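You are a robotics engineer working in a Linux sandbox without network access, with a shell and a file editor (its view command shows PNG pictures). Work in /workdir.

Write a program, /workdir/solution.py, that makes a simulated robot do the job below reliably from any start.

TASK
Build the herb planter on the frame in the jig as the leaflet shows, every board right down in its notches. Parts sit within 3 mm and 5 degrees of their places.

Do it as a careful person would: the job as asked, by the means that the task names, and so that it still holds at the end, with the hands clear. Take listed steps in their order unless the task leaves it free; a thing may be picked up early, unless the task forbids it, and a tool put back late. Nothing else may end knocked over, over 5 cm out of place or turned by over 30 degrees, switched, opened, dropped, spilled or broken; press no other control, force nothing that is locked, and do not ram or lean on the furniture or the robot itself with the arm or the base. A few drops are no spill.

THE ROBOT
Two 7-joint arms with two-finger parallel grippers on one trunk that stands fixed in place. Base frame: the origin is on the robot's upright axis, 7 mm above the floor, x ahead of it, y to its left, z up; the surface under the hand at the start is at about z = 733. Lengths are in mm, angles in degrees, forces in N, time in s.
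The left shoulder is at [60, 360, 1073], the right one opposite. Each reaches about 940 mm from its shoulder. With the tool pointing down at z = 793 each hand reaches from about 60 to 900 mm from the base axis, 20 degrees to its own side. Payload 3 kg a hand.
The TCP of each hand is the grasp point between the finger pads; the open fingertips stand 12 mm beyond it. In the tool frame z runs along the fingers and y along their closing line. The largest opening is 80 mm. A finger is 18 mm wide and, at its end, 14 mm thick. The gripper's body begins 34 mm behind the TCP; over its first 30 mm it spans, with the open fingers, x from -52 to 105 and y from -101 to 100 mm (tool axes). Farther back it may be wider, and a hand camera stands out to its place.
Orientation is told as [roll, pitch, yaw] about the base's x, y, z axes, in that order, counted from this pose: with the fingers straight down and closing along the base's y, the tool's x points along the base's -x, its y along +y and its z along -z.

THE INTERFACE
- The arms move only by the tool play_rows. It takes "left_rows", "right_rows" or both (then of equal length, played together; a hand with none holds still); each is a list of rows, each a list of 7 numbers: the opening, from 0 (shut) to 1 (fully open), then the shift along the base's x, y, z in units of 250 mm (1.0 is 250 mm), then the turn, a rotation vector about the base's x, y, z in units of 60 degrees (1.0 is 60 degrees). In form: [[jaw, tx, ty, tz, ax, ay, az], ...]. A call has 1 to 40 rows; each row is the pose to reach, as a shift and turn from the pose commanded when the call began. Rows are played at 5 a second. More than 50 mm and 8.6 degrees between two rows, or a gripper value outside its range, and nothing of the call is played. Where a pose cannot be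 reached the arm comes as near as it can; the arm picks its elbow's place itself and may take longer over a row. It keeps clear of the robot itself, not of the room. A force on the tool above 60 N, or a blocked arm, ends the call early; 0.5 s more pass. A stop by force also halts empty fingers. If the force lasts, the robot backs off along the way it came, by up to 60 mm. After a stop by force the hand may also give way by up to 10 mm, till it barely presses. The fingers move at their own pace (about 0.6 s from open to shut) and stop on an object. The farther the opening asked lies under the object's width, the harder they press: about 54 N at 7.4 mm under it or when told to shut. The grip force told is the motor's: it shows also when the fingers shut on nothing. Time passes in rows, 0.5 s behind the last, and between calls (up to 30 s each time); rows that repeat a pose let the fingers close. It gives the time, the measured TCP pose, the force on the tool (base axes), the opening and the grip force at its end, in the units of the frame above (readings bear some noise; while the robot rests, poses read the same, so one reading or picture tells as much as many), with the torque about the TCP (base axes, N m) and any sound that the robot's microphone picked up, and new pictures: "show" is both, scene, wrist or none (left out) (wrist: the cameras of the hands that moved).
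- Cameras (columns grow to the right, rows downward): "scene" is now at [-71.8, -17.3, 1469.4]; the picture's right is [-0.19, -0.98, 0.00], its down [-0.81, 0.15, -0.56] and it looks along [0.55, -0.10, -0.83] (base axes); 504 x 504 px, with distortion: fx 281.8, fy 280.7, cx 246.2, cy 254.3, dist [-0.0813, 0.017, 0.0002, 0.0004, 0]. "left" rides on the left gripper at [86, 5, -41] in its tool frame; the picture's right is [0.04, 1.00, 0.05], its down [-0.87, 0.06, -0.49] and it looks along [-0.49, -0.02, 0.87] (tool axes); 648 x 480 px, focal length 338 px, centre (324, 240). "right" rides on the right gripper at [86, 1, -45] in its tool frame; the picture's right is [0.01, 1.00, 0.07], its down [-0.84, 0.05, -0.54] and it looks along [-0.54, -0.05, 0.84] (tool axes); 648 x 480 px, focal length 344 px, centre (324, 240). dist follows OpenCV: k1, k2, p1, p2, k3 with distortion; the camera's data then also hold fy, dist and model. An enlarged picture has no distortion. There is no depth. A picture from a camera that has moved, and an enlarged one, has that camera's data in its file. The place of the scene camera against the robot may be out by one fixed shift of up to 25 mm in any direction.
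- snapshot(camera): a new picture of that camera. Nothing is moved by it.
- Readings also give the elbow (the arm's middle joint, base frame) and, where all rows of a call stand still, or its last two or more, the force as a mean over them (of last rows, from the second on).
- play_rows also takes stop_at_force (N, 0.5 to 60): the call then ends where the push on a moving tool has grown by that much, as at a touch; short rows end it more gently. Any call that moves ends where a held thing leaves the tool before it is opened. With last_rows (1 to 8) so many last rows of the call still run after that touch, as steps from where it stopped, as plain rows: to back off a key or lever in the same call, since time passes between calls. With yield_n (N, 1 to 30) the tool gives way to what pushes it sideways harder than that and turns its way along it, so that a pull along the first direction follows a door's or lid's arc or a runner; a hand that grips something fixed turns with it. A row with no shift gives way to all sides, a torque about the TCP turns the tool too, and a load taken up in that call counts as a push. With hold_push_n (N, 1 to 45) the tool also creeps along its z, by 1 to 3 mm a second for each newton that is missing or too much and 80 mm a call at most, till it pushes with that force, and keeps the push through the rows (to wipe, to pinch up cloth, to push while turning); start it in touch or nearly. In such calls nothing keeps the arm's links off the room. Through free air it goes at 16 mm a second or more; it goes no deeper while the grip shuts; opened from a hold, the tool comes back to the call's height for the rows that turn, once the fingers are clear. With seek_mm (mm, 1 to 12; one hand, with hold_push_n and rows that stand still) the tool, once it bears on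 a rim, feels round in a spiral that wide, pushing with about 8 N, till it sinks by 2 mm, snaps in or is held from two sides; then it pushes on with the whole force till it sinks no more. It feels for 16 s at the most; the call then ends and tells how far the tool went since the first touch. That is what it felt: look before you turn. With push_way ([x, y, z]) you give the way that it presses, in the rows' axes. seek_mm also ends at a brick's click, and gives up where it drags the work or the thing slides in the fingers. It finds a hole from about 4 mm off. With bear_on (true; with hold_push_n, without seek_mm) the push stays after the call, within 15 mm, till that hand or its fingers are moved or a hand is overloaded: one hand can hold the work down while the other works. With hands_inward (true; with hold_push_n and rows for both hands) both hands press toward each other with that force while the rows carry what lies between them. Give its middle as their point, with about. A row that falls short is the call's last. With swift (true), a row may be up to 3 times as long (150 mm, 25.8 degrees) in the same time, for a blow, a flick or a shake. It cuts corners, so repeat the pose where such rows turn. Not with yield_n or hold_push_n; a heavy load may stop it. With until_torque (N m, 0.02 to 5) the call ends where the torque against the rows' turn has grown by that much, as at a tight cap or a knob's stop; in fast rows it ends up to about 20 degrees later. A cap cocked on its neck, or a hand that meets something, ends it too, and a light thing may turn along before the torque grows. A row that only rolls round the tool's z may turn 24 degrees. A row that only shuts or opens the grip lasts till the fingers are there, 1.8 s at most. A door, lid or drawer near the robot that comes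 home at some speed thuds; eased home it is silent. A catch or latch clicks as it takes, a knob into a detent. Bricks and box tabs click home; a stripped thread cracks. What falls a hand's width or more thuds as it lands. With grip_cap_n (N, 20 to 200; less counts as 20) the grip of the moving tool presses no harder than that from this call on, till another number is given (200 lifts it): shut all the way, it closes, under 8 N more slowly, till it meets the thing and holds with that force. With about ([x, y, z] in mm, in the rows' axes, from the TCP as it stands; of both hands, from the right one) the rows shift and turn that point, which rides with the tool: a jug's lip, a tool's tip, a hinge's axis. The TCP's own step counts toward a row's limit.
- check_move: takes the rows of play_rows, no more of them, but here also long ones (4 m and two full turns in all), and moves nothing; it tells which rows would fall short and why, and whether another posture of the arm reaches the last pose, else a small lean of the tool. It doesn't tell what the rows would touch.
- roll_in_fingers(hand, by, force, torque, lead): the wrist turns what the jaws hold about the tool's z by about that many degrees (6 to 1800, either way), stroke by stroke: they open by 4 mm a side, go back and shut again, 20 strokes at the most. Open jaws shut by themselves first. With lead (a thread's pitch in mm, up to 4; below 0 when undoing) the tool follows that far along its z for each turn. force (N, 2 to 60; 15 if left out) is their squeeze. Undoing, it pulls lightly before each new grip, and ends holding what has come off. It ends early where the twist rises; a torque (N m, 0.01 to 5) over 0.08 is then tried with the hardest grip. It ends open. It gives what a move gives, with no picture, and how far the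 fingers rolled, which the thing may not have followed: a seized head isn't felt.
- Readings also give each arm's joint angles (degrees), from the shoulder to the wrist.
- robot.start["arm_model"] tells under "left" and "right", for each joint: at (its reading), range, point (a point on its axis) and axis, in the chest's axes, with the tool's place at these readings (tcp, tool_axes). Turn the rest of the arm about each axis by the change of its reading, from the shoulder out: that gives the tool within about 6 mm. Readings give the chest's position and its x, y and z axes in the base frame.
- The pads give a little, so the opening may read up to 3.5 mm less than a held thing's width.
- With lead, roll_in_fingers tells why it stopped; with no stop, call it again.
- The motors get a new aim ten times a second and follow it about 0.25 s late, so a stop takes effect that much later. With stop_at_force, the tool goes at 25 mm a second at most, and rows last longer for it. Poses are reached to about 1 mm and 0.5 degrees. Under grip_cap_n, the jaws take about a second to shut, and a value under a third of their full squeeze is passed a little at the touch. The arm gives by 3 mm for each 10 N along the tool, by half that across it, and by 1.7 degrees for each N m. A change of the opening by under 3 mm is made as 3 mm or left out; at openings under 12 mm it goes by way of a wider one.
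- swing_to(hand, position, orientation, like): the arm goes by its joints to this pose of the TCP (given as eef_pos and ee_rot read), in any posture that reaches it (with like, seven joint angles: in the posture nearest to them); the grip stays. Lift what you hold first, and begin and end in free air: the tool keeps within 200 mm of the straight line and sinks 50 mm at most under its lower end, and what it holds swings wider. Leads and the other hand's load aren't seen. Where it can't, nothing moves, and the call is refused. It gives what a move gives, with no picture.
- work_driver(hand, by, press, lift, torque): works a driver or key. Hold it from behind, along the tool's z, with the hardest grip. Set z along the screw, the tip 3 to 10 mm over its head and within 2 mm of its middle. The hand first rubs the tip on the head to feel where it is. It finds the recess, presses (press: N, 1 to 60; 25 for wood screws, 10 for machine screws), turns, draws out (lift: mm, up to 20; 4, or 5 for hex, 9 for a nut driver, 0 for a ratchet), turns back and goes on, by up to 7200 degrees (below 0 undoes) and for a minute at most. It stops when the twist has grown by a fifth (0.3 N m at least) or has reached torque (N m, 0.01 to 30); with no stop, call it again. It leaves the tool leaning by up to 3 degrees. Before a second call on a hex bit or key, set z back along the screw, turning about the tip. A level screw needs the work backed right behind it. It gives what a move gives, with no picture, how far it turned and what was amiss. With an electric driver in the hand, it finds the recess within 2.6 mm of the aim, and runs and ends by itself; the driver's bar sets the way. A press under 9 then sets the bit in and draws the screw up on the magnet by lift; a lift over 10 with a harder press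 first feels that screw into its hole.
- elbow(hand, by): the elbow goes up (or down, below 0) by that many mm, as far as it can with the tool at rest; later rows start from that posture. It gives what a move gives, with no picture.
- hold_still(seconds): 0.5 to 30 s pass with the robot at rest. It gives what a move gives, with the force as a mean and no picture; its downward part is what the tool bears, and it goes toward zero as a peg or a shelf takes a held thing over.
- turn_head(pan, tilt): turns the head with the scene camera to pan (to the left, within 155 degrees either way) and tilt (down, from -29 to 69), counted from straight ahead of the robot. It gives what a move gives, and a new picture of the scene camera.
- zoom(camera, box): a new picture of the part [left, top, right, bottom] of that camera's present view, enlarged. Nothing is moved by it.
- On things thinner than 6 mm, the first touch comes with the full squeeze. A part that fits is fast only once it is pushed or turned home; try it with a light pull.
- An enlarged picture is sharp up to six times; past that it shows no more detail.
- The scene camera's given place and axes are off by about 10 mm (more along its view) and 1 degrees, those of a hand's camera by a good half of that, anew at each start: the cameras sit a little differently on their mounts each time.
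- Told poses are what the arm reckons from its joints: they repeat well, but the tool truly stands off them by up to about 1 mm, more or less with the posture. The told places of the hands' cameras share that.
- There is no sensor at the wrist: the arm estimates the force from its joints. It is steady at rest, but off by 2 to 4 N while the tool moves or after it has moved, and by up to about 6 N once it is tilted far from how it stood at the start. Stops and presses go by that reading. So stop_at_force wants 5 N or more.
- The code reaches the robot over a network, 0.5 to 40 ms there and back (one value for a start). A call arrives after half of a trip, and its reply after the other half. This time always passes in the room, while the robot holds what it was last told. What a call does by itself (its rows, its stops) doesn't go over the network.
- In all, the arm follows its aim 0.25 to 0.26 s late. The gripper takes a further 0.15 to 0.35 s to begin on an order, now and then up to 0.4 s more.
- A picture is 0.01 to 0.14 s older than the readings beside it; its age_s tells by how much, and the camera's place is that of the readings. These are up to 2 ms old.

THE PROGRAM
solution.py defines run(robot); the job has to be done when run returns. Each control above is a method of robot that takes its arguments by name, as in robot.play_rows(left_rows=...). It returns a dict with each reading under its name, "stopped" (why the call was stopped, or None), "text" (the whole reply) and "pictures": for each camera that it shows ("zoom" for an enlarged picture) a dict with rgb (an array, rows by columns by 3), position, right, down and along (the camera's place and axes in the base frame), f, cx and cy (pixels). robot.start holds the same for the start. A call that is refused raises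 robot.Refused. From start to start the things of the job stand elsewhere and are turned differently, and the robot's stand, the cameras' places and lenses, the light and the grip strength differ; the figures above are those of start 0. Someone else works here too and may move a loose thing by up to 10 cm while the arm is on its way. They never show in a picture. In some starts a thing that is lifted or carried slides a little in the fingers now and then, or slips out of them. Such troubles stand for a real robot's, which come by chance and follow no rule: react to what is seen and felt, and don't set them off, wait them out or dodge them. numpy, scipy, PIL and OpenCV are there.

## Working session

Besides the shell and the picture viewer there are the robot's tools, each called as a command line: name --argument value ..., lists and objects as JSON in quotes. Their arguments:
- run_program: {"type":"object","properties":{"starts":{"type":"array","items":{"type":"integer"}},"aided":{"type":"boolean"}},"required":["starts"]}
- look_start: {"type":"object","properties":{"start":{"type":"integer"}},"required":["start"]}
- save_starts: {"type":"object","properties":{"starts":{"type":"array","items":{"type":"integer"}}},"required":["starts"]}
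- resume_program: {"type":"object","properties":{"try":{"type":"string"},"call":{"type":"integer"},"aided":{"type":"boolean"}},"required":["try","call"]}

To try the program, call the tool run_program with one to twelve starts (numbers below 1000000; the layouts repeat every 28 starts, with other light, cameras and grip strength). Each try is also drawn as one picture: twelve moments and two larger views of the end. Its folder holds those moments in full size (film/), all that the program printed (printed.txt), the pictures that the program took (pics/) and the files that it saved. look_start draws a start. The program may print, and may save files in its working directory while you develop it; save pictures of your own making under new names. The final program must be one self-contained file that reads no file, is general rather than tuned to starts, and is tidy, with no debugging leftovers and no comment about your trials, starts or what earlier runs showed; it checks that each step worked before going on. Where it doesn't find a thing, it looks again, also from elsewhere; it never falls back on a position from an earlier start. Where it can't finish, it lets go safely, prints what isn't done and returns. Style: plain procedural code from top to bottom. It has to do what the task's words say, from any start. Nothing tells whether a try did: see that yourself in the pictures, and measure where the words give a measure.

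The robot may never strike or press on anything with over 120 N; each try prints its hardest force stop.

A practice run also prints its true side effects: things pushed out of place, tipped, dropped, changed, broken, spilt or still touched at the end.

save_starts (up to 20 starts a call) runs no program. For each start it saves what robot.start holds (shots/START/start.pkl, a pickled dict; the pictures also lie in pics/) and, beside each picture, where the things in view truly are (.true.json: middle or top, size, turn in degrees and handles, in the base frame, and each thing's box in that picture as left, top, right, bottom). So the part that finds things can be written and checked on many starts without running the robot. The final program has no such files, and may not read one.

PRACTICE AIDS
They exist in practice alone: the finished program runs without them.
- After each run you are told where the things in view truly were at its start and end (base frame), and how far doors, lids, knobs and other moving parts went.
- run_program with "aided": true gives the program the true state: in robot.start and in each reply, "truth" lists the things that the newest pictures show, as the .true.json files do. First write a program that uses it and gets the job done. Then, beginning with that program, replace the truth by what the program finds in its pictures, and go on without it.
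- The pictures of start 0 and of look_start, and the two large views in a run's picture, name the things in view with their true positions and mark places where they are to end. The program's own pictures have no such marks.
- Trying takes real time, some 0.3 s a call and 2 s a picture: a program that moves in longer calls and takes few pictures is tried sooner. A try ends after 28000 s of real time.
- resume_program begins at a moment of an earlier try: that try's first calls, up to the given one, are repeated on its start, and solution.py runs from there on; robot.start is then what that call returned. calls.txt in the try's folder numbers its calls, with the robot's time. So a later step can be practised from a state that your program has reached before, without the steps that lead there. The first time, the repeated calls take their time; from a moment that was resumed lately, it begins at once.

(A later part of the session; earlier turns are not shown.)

```bash
cd /workdir && cat src/f_find.py src/g_survey.py
```

```text
# ---------------------------------------------------------------- finding things on the bench

CELL = 2.0
GRID = np.stack(np.meshgrid(np.arange(150, 1250, CELL), np.arange(-1100, 1100, CELL)), axis=-1)
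LEAFLET_LEAN = 29.0
POSTURES = [(kind, roll) for kind in ("slat", "long", "short", "strip", "cap") for roll in (0, 90)] + [("strip", -90)]


def cells(points):
    return (np.asarray(points)[..., :2] - GRID[0, 0]) / CELL


def around(item, x0, x1, y0, y1):
    """The map's cells within these bounds in the item's own axes."""
    local = (GRID - item.pose[:2, 3]) @ item.pose[:2, :2]
    return np.all((local > (x0, y0)) & (local < (x1, y1)), axis=2)


def carve(views, measure, height):
    """A map of the least that any view shows of a measure at this height: tall things leave only their footprint."""
    points = np.dstack([GRID, np.full(GRID.shape[:2], world.bench + height)])
    least = np.full(GRID.shape[:2], np.nan, np.float32)
    for view in views:
        image = np.where(finger_mask(view), np.nan, measure(view)).astype(np.float32)
        least = np.fmin(least, sample(image, project(view, points)[0], np.nan))
    return least


def wood_map(views):
    """1 on wood, -1 on the bare bench, 0 where it is neither or unseen."""
    return np.clip(np.nan_to_num(carve(views, woodness, 11.5) / 0.09), -1, 1)


def wood_near_jig(views):
    return np.where(around(world.jig, -660, 660, -395, 420), wood_map(views), 0)


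def erase(wood, item):
    outline = cv2.convexHull(cells(corners(solid(item), 2.0)).reshape(-1, 2).round().astype(np.int32))
    cv2.fillConvexPoly(wood, outline, -1.0)


def blobs(mask, width):
    """The places of the mask's patches that are at least this wide, largest first."""
    disc = cv2.getStructuringElement(cv2.MORPH_ELLIPSE, (int(width / CELL) | 1,) * 2)
    labels, _ = ndimage.label(cv2.morphologyEx(np.uint8(mask), cv2.MORPH_OPEN, disc))
    patches = [GRID[box][labels[box] == n + 1] for n, box in enumerate(ndimage.find_objects(labels))]
    return sorted(patches, key=len, reverse=True)


def best_rectangles(wood, blob, sizes):
    """For each size the (score, x, y, yaw) on the blob with most wood inside and least around; 2 is perfect."""
    middle = cells((blob.min(axis=0) + blob.max(axis=0)) / 2)
    radius = int(np.linalg.norm(cells(blob) - middle, axis=1).max() + 25)
    own = np.zeros_like(wood)
    own[tuple(cells(blob).round().astype(int).T[::-1])] = 1
    best = [(-9.0, 0, 0, 0)] * len(sizes)
    for yaw in np.arange(0, 180, 2.0):
        to_map = (shift(*middle) @ turn(z=yaw) @ shift(-radius, -radius))[:2, [0, 1, 3]]
        patch, inside = (cv2.warpAffine(image, to_map, (2 * radius,) * 2, flags=cv2.WARP_INVERSE_MAP | cv2.INTER_LINEAR)
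                         for image in (wood, own))
        for n, size in enumerate(sizes):
            inner = (np.array(size) / CELL).astype(int) | 1
            core, whole = (cv2.boxFilter(patch, -1, tuple(map(int, k)), normalize=False) for k in (inner, inner + 6))
            score = core / inner.prod() - (whole - core) / ((inner + 6).prod() - inner.prod()) - 9 * (inside < 0.5)
            _, top, _, spot = cv2.minMaxLoc(score)
            best[n] = max(best[n], (top, *(to_map @ (*spot, 1) * CELL + GRID[0, 0]), yaw))
    return best


def best_views(views, pose, count):
    """The views nearest to a pose among those that have it in the picture."""
    def badness(view):
        outside = np.abs(project(view, pose[:3, 3])[0] - view.centre) > view.centre
        return apart(view.told, pose)[0] + 300 * outside.any()
    return sorted(views, key=badness)[:count]


def fit_on_bench(item, views, blockers, span=8.0):
    free = np.array([1, 1, 0, 0, 0, 0.5] if up_axis(item) == 2 else [1, 0, 1, 0, 0.5, 0])
    return fit(search(item, views, blockers, free * span), views, blockers, free * 5 + 0.02)


def ranked(guesses, views, blockers):
    """The guesses fitted to the views, the likeliest first."""
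    views = best_views(views, guesses[0].pose, 6)
    return sorted((fit_on_bench(guess, views, blockers) for guess in guesses), key=lambda guess: -guess.evidence)


def find_parts(views, wood, known):
    """The loose parts that explain the wood in the map, apart from the known things."""
    wood, choices, tried = wood.copy(), [], set()
    for item in known:
        erase(wood, item)
    sizes = [2 * world.shapes[kind].half[[0, 2 if roll else 1]] for kind, roll in POSTURES]
    while fresh := [b for b in blobs(wood > 0.6, 6) if 150 < len(b) < 15000 and b.tobytes() not in tried]:
        for blob in fresh:
            tried.add(blob.tobytes())
            matches = zip(POSTURES, best_rectangles(wood, blob, sizes))
            guesses = [on_bench(kind, *place, roll) for (kind, roll), (score, *place) in matches if score > 0.75]
            if guesses and (guesses := ranked(guesses, views, solid(*known, *(c[0] for c in choices))))[0].score > 0.35:
                choices.append(guesses[:4])
                erase(wood, guesses[0])
    for guesses in choices:
        guesses[:] = ranked(guesses, views, solid(*known, *(c[0] for c in choices if c is not guesses)))
    return [guesses[0] for guesses in choices if guesses[0].score > 0.5]


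def find_jig(views, wood):
    """The jig and the frame in it; the long parts' length gives the kit's size beforehand."""
    outlines = [sorted(cv2.minAreaRect(np.float32(blob))[1]) for blob in blobs(wood > 0.6, 6)]
    lengths = [length - CELL for width, length in outlines if width < 50 and 200 < length < 280]
    if not lengths:
        return []
    set_scale(np.median(lengths) / 240)
    frames = []
    for blob in blobs(cv2.blur(wood, (9, 9)) > 0.3, 120):
        score, x, y, yaw = best_rectangles(wood, blob, [2 * world.shapes["jig"].half[:2]])[0]
        for offset in itertools.product((-14, 0, 14), repeat=2) if score > 0.8 else ():
            frame = thing("frame", shift(x, y, world.bench) @ turn(z=yaw - 180) @ shift(*offset))
            frames.append(fit_on_bench(frame, best_views(views, shift(x, y, world.bench), 4), solid()))
    frame = max(frames, key=lambda guess: guess.score, default=None)
    return [thing("jig", frame.pose), frame] if frame and frame.score > 0.35 else []


def find_leaflet(views, jig):
    """The white card that leans back behind the jig, found by its foot on the bench."""
    def darkness(view):
        blue, red = view.smooth[..., 2], redness(view)
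        return np.median(blue[red < np.percentile(red, 25)]) / (blue + 1)

    white = (carve(views, darkness, 2) < 0.7) & (np.abs(carve(views, redness, 2) - 0.015) < 0.1)
    for card in blobs(white & around(jig, -480, 480, 120, 440), 10)[:1]:
        front = np.array([(card[card[:, 1] == y, 0].min(), y) for y in np.unique(card[:, 1])])
        lines = [np.polyfit(*front[[a, b]].T[::-1], 1) for a, b in itertools.combinations(range(0, len(front), 7), 2)]
        foot = max((front[np.abs(np.polyval(line, front[:, 1]) - front[:, 0]) < 4] for line in lines), key=len, default=[])
        if len(foot) * CELL > 150:
            line = np.polyfit(foot[:, 1], foot[:, 0], 1)
            y, side = (foot[0, 1] + foot[-1, 1]) / 2, np.linalg.norm(foot[-1] - foot[0]) / 2 + 4
            world.shapes["leaflet"] = make_shape([block(-side, side, 0, 60, 0, 400)], (0, 0, 0), 1.0)
            yaw = -90 - np.degrees(np.arctan(line[0]))
            return [thing("leaflet", shift(np.polyval(line, y), y, world.bench + 2) @ turn(z=yaw) @ turn(x=-LEAFLET_LEAN))]
    return []


# ---------------------------------------------------------------- finding parts that lean or lie on other things

def stray_edges(view, known):
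    """The straight edges of wood in the view that none of the known things explains, as pairs of rays."""
    detector, wood = cv2.createLineSegmentDetector(), woodness(view)
    images = view.rgb[..., 0], np.uint8(np.clip(128 + 300 * wood, 0, 255))
    ends = np.concatenate([detector.detect(np.ascontiguousarray(image))[0] for image in images]).reshape(-1, 2, 2)
    ends = ends[np.linalg.norm(ends[:, 1] - ends[:, 0], axis=1) > 22]
    stray = cv2.dilate(np.uint8(wood > 0.06), np.ones((7, 7)))
    stray[finger_mask(view) | silhouette(view, solid(*of_kind("leaflet", known)))] = 0
    for item in known:
        pixels, depth = project(view, apply(item.pose, world.shapes[item.kind].edges))
        cv2.polylines(stray, list(pixels[depth.min(axis=1) > 30].round().astype(np.int32)), False, 0, 2)
    along = np.linspace(0, 1, 12)[:, None]
    ends = ends[sample(stray, ends[:, :1] * (1 - along) + ends[:, 1:] * along).mean(axis=1) > 0.4]
    return rays(view, ends.reshape(-1, 2)).reshape(-1, 2, 3) @ camera(view)[:3, :3].T


def stray_lines(views, known):
    """Lines in space, as their two ends, on which stray edges of several views agree; the surest first."""
    edges = [stray_edges(view, known) for view in views]
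    owner = np.repeat(np.arange(len(views)), [len(pairs) for pairs in edges])
    edges, eyes = np.concatenate(edges), np.array([camera(view)[:3, 3] for view in views])[owner]
    ahead, along = edges.mean(axis=1), (edges[:, 1] - edges[:, 0]) / 2
    normals = np.cross(ahead, along) / np.linalg.norm(np.cross(ahead, along), axis=1, keepdims=True)
    axes = np.stack([normals, *(v / np.sum(v ** 2, axis=1, keepdims=True) for v in (along, ahead))], axis=1)

    def cover(lines, numbers):
        """The share of each line that the edge with this number lies over."""
        off, aside, depth = np.einsum("nij,nkj->ink", axes[numbers], lines - eyes[numbers, None])
        share = np.ptp(np.clip(aside / depth, -1, 1), axis=1) / (np.ptp(aside / depth, axis=1) + 1e-9)
        return share * np.all(np.abs(off) < depth / 300, axis=1)

    a, b = np.nonzero((owner[:, None] != owner) & (np.abs(normals @ normals.T) < 0.97))
    reach = np.sum((eyes[b] - eyes[a]) * normals[b], axis=1)[:, None] / np.einsum("nkj,nj->nk", edges[a], normals[b])
    lines = eyes[a, None] + reach[..., None] * edges[a]
    local = apply(inverse(world.jig.pose), lines)
    lines = lines[np.all((local > (-660, -395, -3)) & (local < (660, 330, 230)), axis=(1, 2)) & (cover(lines, b) > 0.6)]
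    line, edge = np.nonzero(np.all(np.abs(lines @ normals.T - np.sum(eyes * normals, axis=1)) < 2, axis=1))
    shares, lengths = cover(lines[line], edge), np.linalg.norm(lines[:, 1] - lines[:, 0], axis=1)
    while len(lines):
        votes = np.zeros((len(lines), len(views)))
        np.maximum.at(votes, (line, owner[edge]), shares)
        support = (votes.sum(axis=1) - 2) * np.sqrt(lengths)
        if support.max() < 6:
            return
        yield lines[np.argmax(support)]
        shares[np.isin(edge, edge[(line == np.argmax(support)) & (shares > 0)])] = 0


def part_along(line, kind, views, blockers):
    """The best fit of such a part with one of its long edges on the line."""
    length, across, height = world.shapes[kind].half
    way = line[1] - line[0]
    on_line = (shift(*line.mean(axis=0)) @ turn(z=np.degrees(np.arctan2(way[1], way[0])))
               @ turn(y=-np.degrees(np.arctan2(way[2], np.hypot(*way[:2])))))
    views, play_room = best_views(views, on_line, 7), max(length - np.linalg.norm(way) / 2, 0)
    guesses = [thing(kind, on_line @ turn(x=roll) @ shift(0, side * across, face * height))
               for roll in range(0, 360, 12) for side in (-1, 1) for face in ((-1, 1) if kind == "strip" else (1,))]
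    guesses = [fit(guess, views, blockers, [0.1] * 6, reaches=(5,)) for guess in guesses
               if guess.pose[2, 3] > world.bench + 4]
    guesses = [thing(kind, guess.pose @ shift(along)) for guess in sorted(guesses, key=lambda guess: -guess.evidence)[:3]
               for along in np.linspace(-play_room, play_room, int(play_room / 12) + 2)]
    guesses = [fit(search(guess, views, blockers, [14, 0, 0, 0, 0, 0]), views, blockers, [5] * 6, reaches=(6, 4, 3, 3))
               for guess in guesses]
    return max(guesses, key=lambda guess: guess.evidence)


# ---------------------------------------------------------------- surveying the bench

def park(hand):
    """Takes the hand up and back to its own side, out of the other one's way, and sorts out the arm's posture."""
    place, yaw = [450.0 if world.held[hand] else 330.0, 400.0 * SIDE[hand], 1070.0], -60.0 * SIDE[hand]
    home, above = shift(*place) @ turn(z=yaw) @ DOWN, at_height(world.aim[hand], max(world.aim[hand][2, 3], 1020))
    if apart(home, world.aim[hand])[0] > 10:
        move(hand, *[above, home] if can_follow(hand, above, home) else [above])
        if np.abs(np.subtract(world.reply[hand + "_joint angles"], PARKED_JOINTS)).max() > 50:
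            note('SWING',world.reply[hand + "_joint angles"]) #DBG
            try:
                world.reply = world.robot.swing_to(hand=hand, position=place, orientation=[0, 0, yaw], like=PARKED_JOINTS)
                world.aim[hand] = tool_pose(hand)
            except world.robot.Refused:
                move(hand, home)


def look_from(hand, x, y, turned):
    """A view with the camera high over (x, y), or as near to that as the arm reaches."""
    goal = shift(x, y, 1110) @ turned @ DOWN @ shift(*-world.bracket[hand][:3, 3])
    while posture(hand, goal)[0] > 690:
        goal = shift(*0.015 * (shoulder(hand) - goal[:3, 3])[:2]) @ goal
    move(hand, goal)
    return snap(hand)


def sweep(stations):
    """Views of the bench at these y: out along its near half, back along its far half."""
    views = []
    for hand in HANDS:
        park(hand)
    for hand, side in SIDE.items():
        ys = sorted((y for y in stations if y * side > 0), key=abs)
        near = [(470, y, turn(x=side * (10 if n % 2 else -10)) @ turn(y=25)) for n, y in enumerate(ys)]
        across = [(610, y, turn(z=-90 * side)) for y in ys]
        far = [(820, y, turn(z=-side * min(180, 218 - abs(y) / 11)) @ turn(y=28)) for y in reversed(ys)]
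        world.jaw[hand] = 62.0
        views += [look_from(hand, *place) for place in near + across[-1:] + far + across[:-1][:1]]
        park(hand)
    return views


def stations_near(y):
    return [station for station in range(-770, 771, 140) if abs(station - y) < 520]


def missing_kinds():
    return [kind for kind, count in KIT.items() if len(of_kind(kind, world.built + world.loose)) < count]


def take_on(guesses, views, least):
    """Adds to the loose parts those guesses that are missing, have room, and show at least so clearly."""
    for guess in sorted(guesses, key=lambda guess: -guess.evidence):
        if guess.kind in missing_kinds():
            fit(guess, best_views(views, guess.pose, 7), scenery(*world.loose), [3] * 6, reaches=(5, 3, 3))
            if lies_flat(guess):
                guess.pose = laid_flat(guess).pose
            if guess.score > least * world.clear_score and gaps(solid(guess), obstacles(*world.loose)).min() > -3.5:
                world.loose.append(guess)
                if not lies_flat(guess) or least<.8: note('FALLEN',guess.kind,guess.pose[:3,3],guess.pose[2,:3],guess.score,guess.evidence) #DBG


def find_fallen(views, guesses):
    """Looks for the parts that are still missing, however they may lie."""
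    for _ in range(2):
        if missing_kinds():
            lines = itertools.islice(stray_lines(views, world.fixed + world.built + world.loose), 12)
            found = [part_along(line, kind, views, scenery(*world.loose)) for line in lines for kind in missing_kinds()]
            count = len(world.loose)
            take_on([guess for guess in found if guess.evidence > 40] + guesses, views, 0.7)
            guesses = [guess for guess in guesses if guess.kind in missing_kinds()]
            if len(world.loose) == count:
                return


def displaced(part, views):
    """Whether the views show that this built part is no longer in its place."""
    others = solid(*world.fixed, *without(part, world.built), *world.loose)
    seen = fit(thing(part.kind, part.pose), best_views(views, part.pose, 8), others, [1] * 6, reaches=(5, 3, 3))
    note('built',part.kind,apart(seen.pose,part.pose),seen.score,seen.evidence) #DBG
    return seen.evidence < -50 or (seen.evidence > 30 and max(apart(seen.pose, part.pose)) > 3.5)


def take_stock(views, guesses):
    """Notes the loose parts, which of the built ones are still in place, and where the bench is bare."""
    world.loose = []
    take_on(guesses, views, 0.85)
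    guesses = [guess for guess in guesses if all(guess is not part for part in world.loose)]
    find_fallen(views, guesses)
    sound = len(list(itertools.takewhile(lambda part: not displaced(part, views), world.built)))
    world.built, unsettled = world.built[:sound], world.built[sound:]
    if unsettled:
        take_on(unsettled, views, 0.6)
        find_fallen(views, find_parts(views, wood_near_jig(views), world.fixed + world.built + world.loose))
    wood = wood_near_jig(views)
    for part in world.loose:
        erase(wood, part)
    world.bare = cv2.distanceTransform(cv2.medianBlur(np.uint8(wood < -0.3), 9), cv2.DIST_L2, 5) * CELL
    world.just_surveyed = True
    note('loose',[len(of_kind(k,world.loose)) for k in KIT],np.sort([p.score for p in world.loose])[:3],world.clear_score,len(world.built)) #DBG


def first_survey():
    """Calibrates the cameras and finds the bench, the jig, the leaflet and the parts."""
    middle = range(-350, 351, 140)
    views = sweep(middle)
    for further in ([], [-490, -280, -140, 140, 280]):
        views += sweep(further)
        balance_colours(views)
        calibrate(views)
        if found := find_jig(views, wood_map(views)):
            break
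    else:
        raise GiveUp("the jig was not found")
    world.jig, world.frame = found
    views += sweep(set(stations_near(world.jig.pose[1, 3])) - set(middle))
    world.fixed = found + find_leaflet(views, world.jig)
    parts = find_parts(views, wood_near_jig(views), world.fixed)
    adjust(views, found + parts)
    if not parts:
        raise GiveUp("no parts were found")
    world.clear_score = np.median([ranked([part], views, scenery(*without(part, parts)))[0].score for part in parts])
    take_stock(views, parts)


def survey_again():
    views = sweep(stations_near(world.jig.pose[1, 3]))
    take_stock(views, find_parts(views, wood_near_jig(views), world.fixed + world.built))


def surprising(view, part):
    """Whether the view shows, around the part, wood where none is known or bare bench where a part should be."""
    rows, columns = np.mgrid[3:view.rgb.shape[0]:6, 3:view.rgb.shape[1]:6]
    eye = camera(view)[:3, 3]
    ways = rays(view, np.column_stack([columns.ravel(), rows.ravel()])) @ camera(view)[:3, :3].T
    points = eye + ways * (world.bench - eye[2]) / np.minimum(ways[:, 2:], -0.05)
    grown, shrunk = solid(*world.fixed, *world.built, *world.loose), solid(*world.loose)
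    grown[:, 4] += 2.5
    shrunk[:, 4] -= 1.5
    wood = woodness(view)[rows, columns].ravel()
    wrong = (wood > 0.12) & ~hidden(eye, points, grown) | (wood < -0.03) & hidden(eye, points, shrunk)
    wrong &= apply(inverse(world.jig.pose), points)[:, 1] > -380
    wrong &= np.all(np.abs(apply(inverse(level_pose(part)), points)[:, :2]) < (half(part)[0] + 40, 110), axis=1)
    return ndimage.binary_opening(wrong.reshape(rows.shape) & ~finger_mask(view)[rows, columns], np.ones((4, 4))).sum() > 40
```

```bash
cd /workdir && cat src/h_plan.py
```

```text
# ---------------------------------------------------------------- planning

def next_seat():
    """The place of the next part in the leaflet's order."""
    places = [("slat", x, 0, 28.6, 90) for x in (-60, 0, 60)]
    for course in range(6):
        z = 28.7 + COURSE * course
        places += [("short", side * END_X, 0, z, 90) if course % 2 else ("long", 0, side * WALL_Y, z, 0) for side in (1, -1)]
    for kind, z in (("strip", 28.7 + 5.5 * COURSE), ("cap", 28.7 + 5.5 * COURSE + 17.5)):
        places += [(kind, 0, side * WALL_Y, z, 0) for side in (1, -1)]
    kind, *place, yaw = places[len(world.built)]
    pose = world.frame.pose @ shift(*np.multiply(place, world.scale)) @ turn(z=yaw)
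    return thing(kind, at_height(world.built[-2].pose, pose[2, 3]) if kind == "cap" else pose)


def hand_is_clear(tool, jaw, boxes, margin=0.0):
    room = gaps(placed(hand_boxes(jaw), tool), boxes, margin + 5) - margin
    return room[:8].min() > 1.2 and room[8:].min() > 4


def free_opening(tool, width, boxes):
    """The widest useful opening round a part of this width at which the hand touches nothing, or None."""
    if not hand_is_clear(tool, width + 3, boxes):
        return None
    return next(width + extra for extra in (16, 10, 6, 3) if hand_is_clear(tool, width + 2 * extra - 3, boxes))


@functools.cache
def grasps(kind, on_side):
    """Ways to take such a part from above, best first; tool is the tool's pose against the part's level pose."""
    shape = world.shapes[kind]
    length, across, height = shape.half[[0, 2, 1] if on_side else [0, 1, 2]]
    own = placed(shape.boxes, turn(x=90 * on_side))
    gaps_in_rim = {"long": [END_X], "short": [WALL_Y], "strip": [END_X, 55]}.get(kind, []) if on_side else []
    offsets = [*np.arange(0, length - 16, 11.5 * world.scale), length - 9]
    offsets = [o for o in offsets if all(abs(o - at * world.scale) > 14 for at in gaps_in_rim)]
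    deepest = min(18.0, 2 * height - 2.5)
    depths = [deepest] + [depth * world.scale - 1.5 for depth in (10.8, 7.3, 5.7) if depth < deepest]
    best_offset, best_pitch = (23, 20) if length > 100 else (0, 10) if length > 60 else (0, 0)
    found = []
    for offset, pitch, roll, depth in itertools.product({*offsets, *np.negative(offsets)}, range(-20, 41, 10),
                                                        (0, -6, 6, -11, 11), depths):
        tool = turn(x=roll) @ turn(y=pitch) @ DOWN
        tips = corners(placed(finger_boxes(2 * across + 6), tool))[..., 2].min(axis=1)[[0, 4]]
        tool = shift(-offset + 6 * np.sin(np.radians(pitch)), 0, height - depth - tips.min()) @ tool
        hold = depth - np.ptp(tips) - 6 * abs(np.sin(np.radians(pitch)))
        if hold > 2 and gaps(placed(hand_boxes(80)[8:], tool), own).min() > 5:
            cost = abs(offset - best_offset) / 30 + abs(pitch - best_pitch) / 15 + abs(roll) / 3 + 20 / hold
            found += [SimpleNamespace(tool=turn(z=yaw) @ tool, width=2 * across, cost=cost, hold=hold, square=not roll,
                                      central=abs(offset) < 0.5 * length) for yaw in (0, 180)]
    return sorted(found, key=lambda grasp: grasp.cost)


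def way_into_seat(hand, grip, seat, spare=0.0):
    """The seat's pose, turned as the hand can best serve it with the part at grip, and the tool's pose there; or None."""
    boxes = obstacles(*world.loose)
    ways = [(pose, pose @ inverse(grip)) for pose in (seat.pose @ turned for turned in symmetries(seat.kind))]
    ways = [(pose, tool) for pose, tool in ways if tool[2, 2] < -0.7 and in_reach(hand, shift(z=-spare) @ tool)
            and hand_is_clear(shift(z=-spare) @ tool, 2 * half(seat)[1] + 2 * spare, boxes, -1)]
    return min(ways, key=lambda way: strain(hand, way[1]), default=None)


def seating_cost(hand, seat):
    """The least that it costs this hand to put a part into the seat."""
    least = 30.0
    for grasp in grasps(seat.kind, False):
        if grasp.cost < least and grasp.square and grasp.central:
            if way := way_into_seat(hand, inverse(grasp.tool), seat, 2.0):
                least = min(least, grasp.cost + strain(hand, way[1]))
    return least


def way_to_hand_over(giver, kind, grip):
    """The giver's pose, the part's pose and the taker's grasp for turning the part up between the hands; or None."""
    taker = OTHER[giver]
    station = shift(490, 0, world.bench + 225) @ turn(x=-45 * SIDE[taker])
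    for turned in symmetries(kind):
        tool = station @ turned @ inverse(grip)
        if tool[2, 2] < -0.3 and at_ease(giver, tool):
            boxes = placed(hand_boxes(2 * world.shapes[kind].half[2] + 12), tool)
            for grasp in grasps(kind, False):
                taking = station @ grasp.tool
                if (grasp.square and grasp.hold > 8 and at_ease(taker, taking)
                        and hand_is_clear(taking, grasp.width + 16, boxes, HAND_GAP)):
                    return tool, station, grasp
    return None


def backed_off(part, distance):
    """The shift that draws the fingers off the part: upward, along the faces that they grip."""
    across = level_pose(part)[:3, 1]
    way = (0, 0, 1) - across[2] * across
    return shift(*distance * way / np.linalg.norm(way))


def open_grasps(part, others, limit=np.inf):
    """The grasps of the part that a hand reaches without touching anything, as (grasp, hand, tool, opening)."""
    boxes, level = obstacles(*others), level_pose(part)
    approach = [] if lies_flat(part) else [backed_off(part, distance) for distance in (20, 45, 70)]
    hands = [hand for hand in HANDS if np.linalg.norm(part.pose[:3, 3] - shoulder(hand)) < 1080]
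    for grasp, hand in itertools.product(grasps(part.kind, up_axis(part) == 1), hands):
        if grasp.cost > limit:
            return
        tool = level @ grasp.tool
        if in_reach(hand, tool) and (jaw := free_opening(tool, grasp.width, boxes)):
            if all(hand_is_clear(back @ tool, jaw, boxes) for back in approach):
                yield grasp, hand, tool, jaw


def plan_pick(part, seat=None):
    """The best grasp of the part, preferring one that serves its next step; or None."""
    if gaps(placed(solid(part), shift(z=8)), scenery(*without(part, world.loose))).min() < -4:
        return None
    best = SimpleNamespace(cost=np.inf)
    least = 0 if right_way_up(part) else 1.5
    for grasp, hand, tool, jaw in open_grasps(part, without(part, world.loose)):
        if grasp.cost + least >= best.cost:
            break
        grip = inverse(tool) @ part.pose
        cost = grasp.cost + 6 / (jaw - grasp.width) + strain(hand, tool)
        if cost + least >= best.cost:
            continue
        if right_way_up(part):
            way = seat and grasp.square and grasp.central and way_into_seat(hand, grip, seat, 2.0)
            cost += strain(hand, way[1]) if way else seat.cost + 2.5 if seat else 0
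        else:
            way = grasp.square and grasp.hold > 6 and way_to_hand_over(hand, part.kind, grip)
            cost += way[2].cost / 2 + (not way[2].central) if way else 7
        if cost < best.cost:
            best = SimpleNamespace(hand=hand, part=part, grasp=grasp, grip=grip, jaw=jaw, cost=cost, serves=bool(way))
    return best if best.cost < np.inf else None


def plan_slide(part, limit):
    """Hand, tool pose and shift for sliding the part under the fingertips to where a grasp costs under limit."""
    others = without(part, world.loose)
    boxes, level = obstacles(*others), level_pose(part)
    length, height = half(part)[[0, up_axis(part)]]
    usual = grasps(part.kind, up_axis(part) == 1)[0]
    touches = []
    for hand, along, pitch, yaw in itertools.product(HANDS, (0, -0.4, 0.4, -0.75, 0.75), (15, 28, 40), range(0, 181, 15)):
        spot = apply(level, (along * length, 0, height))
        out = spot - shoulder(hand)
        tool = (shift(*spot) @ turn(z=np.degrees(np.arctan2(out[1], out[0])) - yaw * SIDE[hand]) @ turn(y=pitch)
                @ shift(-9, 0, 12) @ DOWN)
        if in_reach(hand, tool) and hand_is_clear(tool, 0, boxes, 2):
            touches.append((strain(hand, tool) + 0.5 * abs(along), hand, tool))
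    for _, hand, tool in sorted(touches, key=lambda touch: touch[0])[:3]:
        pulls = []
        for angle in np.radians(range(0, 360, 15)):
            for distance in range(10, 161, 10):
                pull = shift(distance * np.cos(angle), distance * np.sin(angle))
                if not (gaps(placed(solid(part), pull), boxes[1:]).min() > 2 and in_reach(hand, pull @ tool)
                        and hand_is_clear(pull @ tool, 0, boxes)):
                    break
                room = gaps(placed(hand_boxes(usual.width + 12), pull @ level @ usual.tool), boxes[1:])
                too_far = max(posture(hand, shift(*(pull @ level)[:3, 3]) @ DOWN)[0] - 680, 0)
                pulls.append((too_far - min(room[8:].min(), 15) - 8 * min(room[:8].min(), 3) + 0.1 * distance, pull))
        for _, pull in sorted(pulls, key=lambda pull: pull[0])[:3]:
            if any(open_grasps(thing(part.kind, pull @ part.pose), others, limit)):
                return hand, tool, pull
    return None


def free_spot(hand, next_hand):
    """The tool pose that sets the held part down on open bench that the next hand reaches; or None."""
    part = thing(world.held[hand].kind, DOWN @ world.held[hand].pose)
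    lying = inverse(part.pose) @ level_pose(part)
    boxes = obstacles(*world.loose)
    keep_off = placed(boxes_from((-235, 235, -175, 900, 0, 100)), world.jig.pose)
    spots = apply(world.jig.pose, [(x, y, 0) for x in range(-560, 561, 20) for y in range(-350, 100, 20)])
    spots = [spot for spot in spots if all(280 < np.linalg.norm((spot - shoulder(h))[:2]) < 740 for h in (hand, next_hand))]
    spots.sort(key=lambda spot: np.hypot(spot[0] - 430, spot[1] - 420 * SIDE[hand] * (hand == next_hand)))
    for room, spot, yaw in itertools.product((36, 22, 12), spots, (90, 0, 30, 60, 120, 150)):
        place = shift(*spot) @ shift(z=half(part)[up_axis(part)]) @ turn(z=heading(world.jig.pose) + yaw)
        body = solid(thing(part.kind, place @ inverse(lying)))
        outline = corners(body).reshape(-1, 3)
        if (sample(world.bare, cells(outline)).min() > room and apply(inverse(world.jig.pose), outline)[:, 1].min() > -365
                and gaps(body, keep_off).min() > 0 and gaps(body, boxes[1:], 50).min() > room):
            tools = [place @ turn(z=flip) @ inverse(world.held[hand].pose @ lying) for flip in (0, 180)]
            tools = [tool for tool in tools if tool[2, 2] < -0.5 and in_reach(hand, tool) and hand_is_clear(tool, 60, boxes, -3)]
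            if tools and strain(hand, best := min(tools, key=lambda tool: strain(hand, tool))) < 1:
                return best
    return None
```

```bash
cd /workdir && cat src/i_act.py src/j_job.py
```

```text
# ---------------------------------------------------------------- handling

def held_part(hand):
    return thing(world.held[hand].kind, tool_pose(hand) @ world.held[hand].pose)


def still_holds(hand):
    if world.held[hand]:
        set_jaw(hand, 0)
    if opening(hand) < 5:
        world.held[hand] = None
    return bool(world.held[hand])


def go(hand, *goals, **options):
    """A move through free air that has to arrive, with what the hand holds."""
    if not move(hand, *goals, **options) or (world.held[hand] and opening(hand) < 5):
        raise Setback(f"the {hand} hand was stopped: {world.reply['stopped'] or 'out of reach'}")


def feel(hand, goal, force=9.0, step=5.0):
    """A slow move, slowest at its end, that stops at a touch; gives how far short of the goal the tool is."""
    way = difference(goal, world.aim[hand])[0]
    way /= np.linalg.norm(way)
    near = shift(*-9 * way) @ goal
    play(hand, waypoints(hand, world.aim[hand], [near], step) + waypoints(hand, near, [goal], 2.0), stop_at_force=force)
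    note('feel',np.concatenate(difference(tool_pose(hand),goal)),world.reply[hand+'_wrist_force'],world.reply['stopped']) #DBG
    return difference(goal, tool_pose(hand))[0] @ way


def rise(hand, by, step=12.0):
    go(hand, shift(z=by) @ world.aim[hand], step=step, settle=0)


def route(hand, goal):
    """Up, across above all that is on the bench and clear of the leaflet, and down to the goal."""
    top = corners(solid(world.frame, *world.built, *world.loose))[..., 2].max() + 35
    load = np.concatenate([hand_boxes(80), solid(*filter(None, [world.held[hand]]))])
    legs = []
    for pose in (world.aim[hand], goal):
        above = shift(z=max(top - corners(placed(load, pose))[..., 2].min(), 0)) @ pose
        behind = max((inverse(world.jig.pose) @ pose)[1, 3] - 70, 0)
        legs.append([above, shift(*-behind * world.jig.pose[:3, 1]) @ above])
    return *legs[0], *legs[1][::-1], goal


def travel(hand, goal):
    if not hand_is_clear(goal, world.jaw[hand], obstacles(*world.loose), -1):
        raise Setback("there is no room for the hand")
    if not world.held[OTHER[hand]]:
        park(OTHER[hand])
    way, spin = difference(goal, world.aim[hand])
    if np.linalg.norm(way[:2]) < 12 and np.linalg.norm(spin) < 5:
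        return go(hand, goal, step=20.0)
    if not can_follow(hand, *route(hand, goal)):
        note('DETOUR',world.reply[hand + "_joint angles"],goal[:3,3],[np.abs([posture(hand,p) for p in waypoints(hand,world.aim[hand],route(hand,goal))]).__getattribute__(f)(axis=0) for f in ('min','max')]) #DBG
        park(hand)
    return go(hand, *route(hand, goal))


def confirm(hand, part, span=4.0):
    """Looks at the part again from close by, since it may have been moved."""
    view = snap(hand)
    seen = fit_on_bench(thing(part.kind, part.pose), [view], scenery(*without(part, world.loose)), span)
    fresh, world.just_surveyed = world.just_surveyed, False
    note('confirm',part.kind,np.concatenate(difference(seen.pose,part.pose)),seen.score,surprising(view,part)) #DBG
    if seen.score < 0.35 + span / 100 or (not fresh and surprising(view, part)):
        raise Setback("things are not where they were")
    part.pose = seen.pose


def grip(hand, width):
    """Shuts the fingers; tells whether they hold something of this width."""
    set_jaw(hand, 0)
    note('grip',opening(hand),width,world.reply[hand+'_gripper_force'],world.reply[hand+'_wrist_force']) #DBG
    return -4.5 < opening(hand) - width < 3.5


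def let_go(hand, extra):
    set_jaw(hand, opening(hand) + extra)
    part, world.held[hand] = held_part(hand), None
    return part


def pick(plan):
    hand, part = plan.hand, plan.part
    note('PICK',hand,part.kind,up_axis(part),part.pose[:3,3],'grip',plan.grip[:3,3],'jaw',plan.jaw,'cost',plan.cost,plan.serves) #DBG
    world.jaw[hand] = plan.jaw
    travel(hand, backed_off(part, 70) @ part.pose @ inverse(plan.grip))
    confirm(hand, part)
    tool = part.pose @ inverse(plan.grip)
    go(hand, backed_off(part, 35) @ tool)
    if feel(hand, tool) > 2.5 or not grip(hand, plan.grasp.width):
        set_jaw(hand, plan.jaw)
        move(hand, backed_off(part, 70) @ tool, step=12.0)
        raise Setback("the part could not be gripped")
    world.held[hand] = thing(part.kind, plan.grip)
    world.loose = without(part, world.loose)
    rise(hand, 45)


def measure_grip(hand):
    """Finds how the part lies in the fingers now, since it may have slid; gives the view."""
    view, held = snap(hand), world.held[hand]
    free = np.array([1, 0, 1, 0, 1, 0] if abs(held.pose[1, 1]) > 0.7 else [1, 1, 0, 0, 0, 1])
    kept, slid = (thing(held.kind, view.tool @ held.pose) for _ in range(2))
    for span in (10, 4):
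        search(slid, [view], solid(), span * free * [0.3, 1, 1, 1, 1, 1])
    for guess in (kept, slid):
        fit(guess, [view], solid(), 0.5 + 2 * free, reaches=(12, 8, 5, 4))
    note('in hand',np.concatenate(difference(inverse(view.tool@held.pose)@(slid if slid.score > kept.score + 0.06 else kept).pose,np.eye(4))),kept.score,slid.score) #DBG
    held.pose = inverse(view.tool) @ (slid if slid.score > kept.score + 0.06 else kept).pose
    return view


def set_down(hand, next_hand):
    """Sets the held part down on open bench, trying another spot if something is in the way."""
    for _ in range(3):
        measure_grip(hand)
        if (tool := free_spot(hand, next_hand)) is None:
            break
        note('SET DOWN',tool[:3,3]) #DBG
        travel(hand, shift(z=55) @ tool)
        if feel(hand, shift(z=-2) @ tool) < 9:
            world.loose.append(laid_flat(let_go(hand, 16)))
            return rise(hand, 45, step=20.0)
        world.bare[np.linalg.norm(GRID - tool[:2, 3], axis=2) < 60] = 0
        rise(hand, 45)
    raise GiveUp("there is no free room on the bench")


def hand_over(giver):
    """Passes a part that lay on its side to the other hand, which takes it by its upper edge."""
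    taker, kind = OTHER[giver], world.held[giver].kind
    tool, station, grasp = way_to_hand_over(giver, kind, world.held[giver].pose)
    note('HAND OVER',tool[:3,3],(station@grasp.tool)[:3,3],grasp.cost) #DBG
    travel(giver, tool)
    world.jaw[taker] = grasp.width + 16
    go(taker, station @ shift(z=70) @ grasp.tool)
    views = [measure_grip(giver), snap(taker)]
    part = thing(kind, min((held_part(giver).pose @ s for s in symmetries(kind)), key=lambda pose: apart(pose, station)[1]))
    fit(part, views[1:], placed(hand_boxes(opening(giver)), tool_pose(giver)), [2, 2, 2, 1, 1, 1], reaches=(10, 6, 4, 3))
    note('seen by taker',np.concatenate(difference(inverse(station)@part.pose,np.eye(4))),part.score) #DBG
    go(taker, part.pose @ shift(z=28) @ grasp.tool)
    if feel(taker, part.pose @ grasp.tool) > 3 or not grip(taker, grasp.width):
        set_jaw(taker, grasp.width + 16)
        go(taker, part.pose @ shift(z=70) @ grasp.tool)
        raise Setback("the part could not be handed over")
    world.held[taker] = thing(kind, inverse(grasp.tool))
    let_go(giver, 12)
    go(giver, world.aim[giver] @ shift(z=-90), step=20.0)
    park(giver)
    return taker


def slide(part, hand, tool, pull):
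    """Presses lightly on the part with the shut fingers and draws it over the bench."""
    note('SLIDE',hand,part.kind,tool[:3,3],tool[:3,2],pull[:3,3]) #DBG
    world.jaw[hand] = 0.0
    against_part = inverse(part.pose) @ tool
    travel(hand, shift(z=60) @ tool)
    confirm(hand, part)
    tool = part.pose @ against_part
    go(hand, shift(z=15) @ tool)
    feel(hand, shift(z=-5) @ tool, force=25.0, step=2.5)
    tool = at_height(tool, tool_pose(hand)[2, 3] - 7)
    play(hand, [tool] + waypoints(hand, tool, [pull @ tool], step=5.0), stop_at_force=25.0)
    note('slid',np.concatenate(difference(tool_pose(hand),pull@tool)),world.reply[hand+'_wrist_force'],world.reply['stopped']) #DBG
    part.pose = shift(*difference(tool_pose(hand), tool)[0][:2]) @ part.pose
    rise(hand, 60)
    confirm(hand, part, 20.0)


def planter_offset(view, seat, blockers):
    """The shift from where the planter is known to be to where this view shows it."""
    world.shapes["planter"] = joined([world.frame, *world.built], seat.pose)
    seen = fit(thing("planter", seat.pose), [view], np.concatenate([solid(world.jig), blockers]),
               [1, 1, 1, 0.1, 0.1, 0.3], reaches=(7, 5, 3, 3))
    note('planter',np.concatenate(difference(inverse(seat.pose)@seen.pose,np.eye(4))),seen.score) #DBG
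    return seen.pose @ inverse(seat.pose)


def put_in(hand, seat):
    """Lowers the held part into the seat and lets go; tells whether it went down."""
    planter = solid(world.frame, *world.built)
    sink = corners(planter[gaps(planter, solid(seat)) < 5])[..., 2].max() - corners(solid(seat))[..., 2].min()
    for dx, dy in ((0, 0), (0, 0), (1.2, 0.6), (-1.2, -0.6)):
        for height in (sink + 45, sink + 12):
            if not (way := way_into_seat(hand, world.held[hand].pose, seat)):
                return False
            place, tool = way
            travel(hand, shift(z=height) @ tool)
            view = measure_grip(hand)
        place = planter_offset(view, seat, solid(held_part(hand))) @ place
        tool = place @ shift(dx, dy) @ inverse(world.held[hand].pose)
        note('hover',np.concatenate(difference(tool_pose(hand),world.aim[hand]))) #DBG
        go(hand, shift(z=sink + 4) @ tool, step=5.0)
        note('above',np.concatenate(difference(tool_pose(hand),shift(z=sink + 4) @ tool))) #DBG
        if feel(hand, shift(z=-3) @ tool, force=14.0, step=3.0) < 3 + min(4, sink / 2):
            let_go(hand, 7)
            rise(hand, 60)
            return True
        rise(hand, sink)
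    raise Setback("the part does not go down")


def check_seated(hand, seat):
    """Looks at the part just put in, from above and from the side; tells whether it is down in its place."""
    views = [snap(hand)]
    aside = 85 * seat.pose[:3, 1] * np.sign(seat.pose[:3, 1] @ (shoulder(hand) - seat.pose[:3, 3]))
    move(hand, shift(*aside) @ world.aim[hand])
    views.append(snap(hand))
    for view in views:
        back = inverse(planter_offset(view, seat, solid(seat)))
        view.told, view.tool = back @ view.told, back @ view.tool
    seen = fit(thing(seat.kind, seat.pose), views, scenery(), [2, 2, 2, 1, 2, 2], reaches=(7, 5, 3, 3))
    way, spin = difference(inverse(seat.pose) @ seen.pose, np.eye(4))
    note('SEATED',seat.kind,len(world.built),way,spin,seen.score) #DBG
    if seen.score < 0.35 or np.abs(way).max() > 2.5 or np.abs(spin).max() > 3:
        raise Setback("the part is not down in its place")
    world.built.append(thing(seat.kind, seat.pose @ shift(*way[:2]) @ turn(z=spin[2])))


# ---------------------------------------------------------------- the job

def bring(plan, seat=None):
    """Takes the part, turns it up if need be, and puts it into the seat, or else down where it is easier to take."""
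    pick(plan)
    hand = plan.hand
    if plan.serves and not right_way_up(plan.part):
        hand = hand_over(hand)
    if seat and plan.serves and abs(inverse(world.held[hand].pose)[0, 3]) < 55 and put_in(hand, seat):
        check_seated(hand, seat)
    elif not seat or free_spot(hand, seat.hand) is not None:
        set_down(hand, seat.hand if seat else hand)
    else:
        set_down(hand, hand)
        free_up(min(world.loose, key=lambda part: np.hypot(part.pose[0, 3] - 420, part.pose[1, 3])))


def free_up(part):
    """Brings out a part that is hard to get at, or else takes away something that is in its way."""
    nearest = sorted(without(part, world.loose), key=lambda other: gaps(solid(other), solid(part), 200).min())
    for item in [part] + nearest[:4]:
        plan = plan_pick(item)
        cost = plan.grasp.cost if plan else np.inf
        if cost > AWKWARD + 2 and lies_flat(item) and (stroke := plan_slide(item, cost - 2)):
            return slide(item, *stroke)
        if plan:
            return bring(plan)
        if gaps(solid(part), solid(*world.built), 60).min() < 60 and not any(open_grasps(part, [])):
            note('FALLEN: dismantle',len(world.built)) #DBG
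            return world.loose.append(world.built.pop())
    raise Setback(f"a {NAMES[part.kind]} cannot be reached")


def advance(seat):
    """Does the next thing that filling the seat takes."""
    if fallen := [part for part in world.loose if not lies_flat(part)]:
        return free_up(max(fallen, key=lambda part: part.pose[2, 3]))
    parts = of_kind(seat.kind, world.loose)
    if not parts:
        raise Setback(f"no {NAMES[seat.kind]} was found")
    seat.cost, seat.hand = min((seating_cost(hand, seat), hand) for hand in HANDS)
    plans = filter(None, (plan_pick(part, seat) for part in parts))
    plan = min(plans, key=lambda plan: plan.cost + apart(plan.part.pose, world.jig.pose)[0] / 25, default=None)
    shut_in = [part for part in without(plan and plan.part, world.loose) if not any(open_grasps(part, [seat], AWKWARD))]
    if plan and not shut_in:
        return bring(plan, seat)
    return free_up(min(shut_in or parts, key=lambda part: part.pose[0, 3]))


def clear_hands():
    """Sets down what is still held, and parks both hands."""
    for hand in sorted(HANDS, key=lambda hand: bool(world.held[hand])):
        if still_holds(hand):
            set_down(hand, hand)
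        park(hand)


def build():
    """Fills the seats in their order; after a setback it clears the hands and looks over the bench again."""
    most, steps, setbacks, unsure = 0, 0, 0, False
    while len(world.built) < sum(KIT.values()):
        if len(world.built) > most:
            most, steps, setbacks = len(world.built), 0, 0
        try:
            if unsure:
                clear_hands()
                survey_again()
                unsure = False
            checkpoint() #DBG
            advance(next_seat())
            steps += 1
        except (Setback, world.robot.Refused) as setback:
            print("Looking again:", setback)
            note('SETBACK',setback) #DBG
            setbacks, unsure = setbacks + 1, True
        if setbacks > 6 or steps > 16 + 3 * most:
            raise GiveUp(f"a {NAMES[next_seat().kind]} could not be fitted")


def finish():
    """Lowers anything still held till it rests, lets go, and takes both hands clear."""
    for hand in sorted(HANDS, key=lambda hand: bool(world.held[hand])):
        with contextlib.suppress(world.robot.Refused):
            if still_holds(hand):
                feel(hand, at_height(world.aim[hand], world.bench))
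                let_go(hand, 16)
            park(hand)


def run(robot):
    world.robot, world.reply = robot, robot.start
    world.aim = {hand: tool_pose(hand) for hand in HANDS}
    world.jaw = {hand: 80.0 for hand in HANDS}
    world.held = {hand: None for hand in HANDS}
    world.bracket = {hand: inverse(tool_pose(hand)) @ told_camera(robot.start["pictures"][hand]) for hand in HANDS}
    world.mount, world.mount_doubt = {hand: np.eye(4) for hand in HANDS}, 9.0
    world.grey = {hand: 0.0 for hand in HANDS}
    world.shapes, world.built = {}, []
    try:
        first_survey()
        build()
        print("The planter is built.")
    except (GiveUp, robot.Refused) as reason:
        print(f"Not done: {reason}; {sum(KIT.values()) - len(world.built)} parts are not fitted.")
    finish()
```

```bash
cd /workdir && cat src/z_dev.py mk.py ed.py ev.sh lg.sh; cat t27.py
```

```text
# ================= dev harness
import pickle, time, copy, traceback, os
np.set_printoptions(precision=2,suppress=True,linewidth=200)
class _Proxy:
    def __init__(s,r): s._r=r; s.n=0; s.start=r.start; s.Refused=r.Refused; s.truth=r.start.get('truth'); s.t=0
    def __getattr__(s,name):
        f=getattr(s._r,name)
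        def call(**k):
            s.n+=1
            r=f(**k)
            s.t=r.get('time',s.t)
            if r.get('truth'): s.truth=r['truth']
            if name=='play_rows' and (r.get('sound') or 'heard' in r['text'] or 'sound' in r['text']): note('SOUND',[l for l in r['text'].split('\n') if 'sound' in l or 'heard' in l])
            if name=='play_rows' and r['stopped'] and 'stop_at_force' not in k: note('STOP',r['stopped'])
            return r
        return call
def note(*a):
    print(f"{world.robot.n:4d} {world.robot.t:6.1f}",*[round(float(x),2) if isinstance(x,(float,np.floating)) else x for x in a],file=_LOG,flush=True)
def _state():
    return {k:v for k,v in vars(world).items() if k not in('robot','reply','shapes','bare')}|{'leaflet_shape':world.shapes.get('leaflet')}
def _dump(x):
    with open('states.pkl','ab') as f: pickle.dump(x,f)
def checkpoint():
    note('--- checkpoint',len(world.built),'elbows',world.reply['left_elbow'],world.reply['right_elbow'])
    _dump(('cp',world.robot.n,_state(),cv2.imencode('.png',np.uint8(np.minimum(world.bare,60)))[1],{k:world.robot.start[k] for k in('arm_model','chest position')}))
    if len(world.built)>=STOP_AT or _SET[0]>MAX_SETBACKS: raise GiveUp('dev stop')
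_snap=snap
def snap(hand):
    v=_snap(hand)
    _dump(('view',world.robot.n,_state(),{k:x for k,x in vars(v).items() if k not in('rgb','smooth')},world.robot.truth))
    return v
_SET=[0]; _again=survey_again
def survey_again():
    _SET[0]+=1
    if _SET[0]<=MAX_SETBACKS: _again()
_play=play; _D=SimpleNamespace(rng=None,left=None,n=0,at=[],picks=0)
def play(hand,poses,**o):
    if _D.left is not None and world.held[hand] and not o and poses[0] is not poses[-1]:
        if _D.left<len(poses):
            i=_D.left; _D.left=None
            if i: _play(hand,poses[:i])
            note('TEST DROP',world.held[hand].kind,held_part(hand).pose[:3,3])
            world.jaw[hand]=opening(hand)+5; _play(hand,(poses[i:]+poses[-1:]*3)[:4]); set_jaw(hand,0); _D.n+=1
            return False
        _D.left-=len(poses)
    return _play(hand,poses,**o)
_pick=pick
def pick(plan):
    if _D.rng is None:
        _D.rng=np.random.default_rng(int(abs(world.jig.pose[0,3]*1000))+DROPS)
        _D.at=list(_D.rng.choice(np.arange(1,21),DROPS,replace=False))
    _D.picks+=1; _D.left=None
    _pick(plan)
    if _D.picks in _D.at: _D.left=int(_D.rng.integers(0,16))
def scenes():
    global STOP_AT
    rng=_D.rng=np.random.default_rng(int(abs(world.jig.pose[0,3]*1000))); STOP_AT=int(rng.choice([0,0,1,2,3,4,5,7,9,11]))
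    try: _build()
    except GiveUp: pass
    done=[]
    for k in range(3):
        for p in rng.permutation(world.loose):
            if all(np.linalg.norm(p.pose[:2,3]-d)>230 for d in done) and right_way_up(p) and (plan:=plan_pick(p)) and plan.cost<6: break
        else: break
        try:
            pick(plan); hand=plan.hand
            goal=at_height(world.aim[hand],world.bench+150+10*len(world.built)); goal[:2,3]=world.jig.pose[:2,3]; goal=goal@turn(z=rng.uniform(-30,30))
            n=len(waypoints(hand,world.aim[hand],route(hand,goal))); _D.left=int(n*rng.uniform(*[(0,.4),(.1,.6),(.6,1)][k]))
            travel(hand,goal)
        except Setback as e: note('SETBACK',e)
        done.append(world.aim[plan.hand][:2,3]); world.held[plan.hand]=None; world.just_surveyed=True
    STOP_AT=99; checkpoint(); survey_again(); checkpoint()
_build=build
def build(): scenes() if DROPS<0 else _build()
_run=run
def run(robot):
    global _LOG
    _LOG=open('log.txt','w')
    robot=_Proxy(robot)
    try:
        if RESUME:
            _,n,st,bare,start=pickle.loads(RESUME)
            robot.start=dict(robot.start)|start; robot.n=n
            world.shapes={'leaflet':st.pop('leaflet_shape')}; vars(world).update(st); set_scale(world.scale)
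            world.bare=np.float32(cv2.imdecode(bare,0)); world.robot=robot; world.reply=robot.start
            if 'left_eef_pos' not in world.reply: world.reply=robot.hold_still(seconds=0.5)
            try: build()
            except GiveUp as e: print('gave up',e)
            clear_hands()
        else: _run(robot)
    except Exception:
        note(traceback.format_exc())
        print('CRASH')
    note('END',len(world.built))
    print(' '*3000)
# build solution.py: mk.py final | mk.py [stop=N] [set=N] [resume=DIR:CALL]
import sys,glob,pickle
a=dict(x.split('=') for x in sys.argv[1:] if '=' in x)
src=''.join(open(f).read() for f in sorted(glob.glob('/workdir/src/[a-m]_*.py')))
def records(d):
    with open(d+'/states.pkl','rb') as f:
        while True:
            try: yield pickle.load(f)
            except EOFError: return
if __name__=='__main__':
    if 'final' in sys.argv:
        src=''.join(l for l in src.splitlines(True) if '#DBG' not in l)
    else:
        res=None
        if 'resume' in a:
            d,n=a['resume'].split(':'); res=pickle.dumps([r for r in records('/workdir/runs/'+d) if r[0]=='cp' and r[1]==int(n)][0])
        src+=open('/workdir/src/z_dev.py').read()+f"\nSTOP_AT={a.get('stop',99)}; MAX_SETBACKS={a.get('set',99)}; DROPS={a.get('drops',0)}; RESUME={res!r}\n"
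    compile(src,'solution.py','exec'); open('/workdir/solution.py','w').write(src); print(len(src.splitlines()),'lines')
def sub(f,*pairs):
    import glob
    p=glob.glob(f'/workdir/src/{f}_*.py')[0]; s=open(p).read()
    for a,b in zip(pairs[::2],pairs[1::2]):
        assert s.count(a)==1,(f,a,s.count(a))
        s=s.replace(a,b)
    open(p,'w').write(s)
def func(f,name,new):
    import glob,re
    p=glob.glob(f'/workdir/src/{f}_*.py')[0]; s=open(p).read()
    m=re.search(r'^def '+name+r'\(.*?\n(?=\n\n\S|\n*\Z)',s,re.S|re.M); assert m,name
    open(p,'w').write(s[:m.start()]+new.strip('\n')+'\n'+s[m.end():])
# events of a run: ev.sh 016
for d in runs/$1_start*; do echo "== $d: $(grep -c PICK $d/log.txt) picks, $(grep -c 'HAND OVER' $d/log.txt) handovers, $(grep -c SLIDE $d/log.txt) slides; $(head -c 2000 $d/printed.txt | grep -v '^ *$' | tail -1 | cut -c1-100)"; grep -E "SETBACK|WOUND|TEST DROP|STOP|SHORT|SWING|DETOUR|SOUND|Error|END|loose|passed its limit|FALLEN" $d/log.txt | sed 's/; the commanded pose.*//; s/  */ /g' | cut -c1-${2:-190}; done
# short log
grep -v "in hand\|planter \|hover\|above\|checkpoint" runs/$1/log.txt | sed 's/stopped in row.*asked.*/STOPPED/; s/  */ /g' | cut -c1-150
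from rv import *
for run in sorted(glob.glob('runs/01[56]_*')+glob.glob('runs/021_*')):
    run=run[5:]; L=open(f'runs/{run}/log.txt').read().split('\n')
    cs=[int(b.split()[0]) for a,b in zip(L,L[1:]) if ' slid ' in a and 'confirm' in b]
    if not cs: continue
    R=runviews(run)
    for c in cs:
        v=use(R[c]); part=min(world.loose,key=lambda p:gaps(solid(p),placed(finger_boxes(0),shift(z=-55)@v.tool),100).min()); B=scenery(*without(part,world.loose))
        a=fit_on_bench(thing(part.kind,part.pose),[v],B,20.); sa=a.score; da=apart(a.pose,part.pose)
        b=fit_on_bench(fit_on_bench(a,[v],B,10.),[v],B,4.)
        print(run,c,part.kind,'%.2f'%sa,np.round(da,1),'-> %.2f'%b.score,np.round(apart(b.pose,part.pose),1))
```

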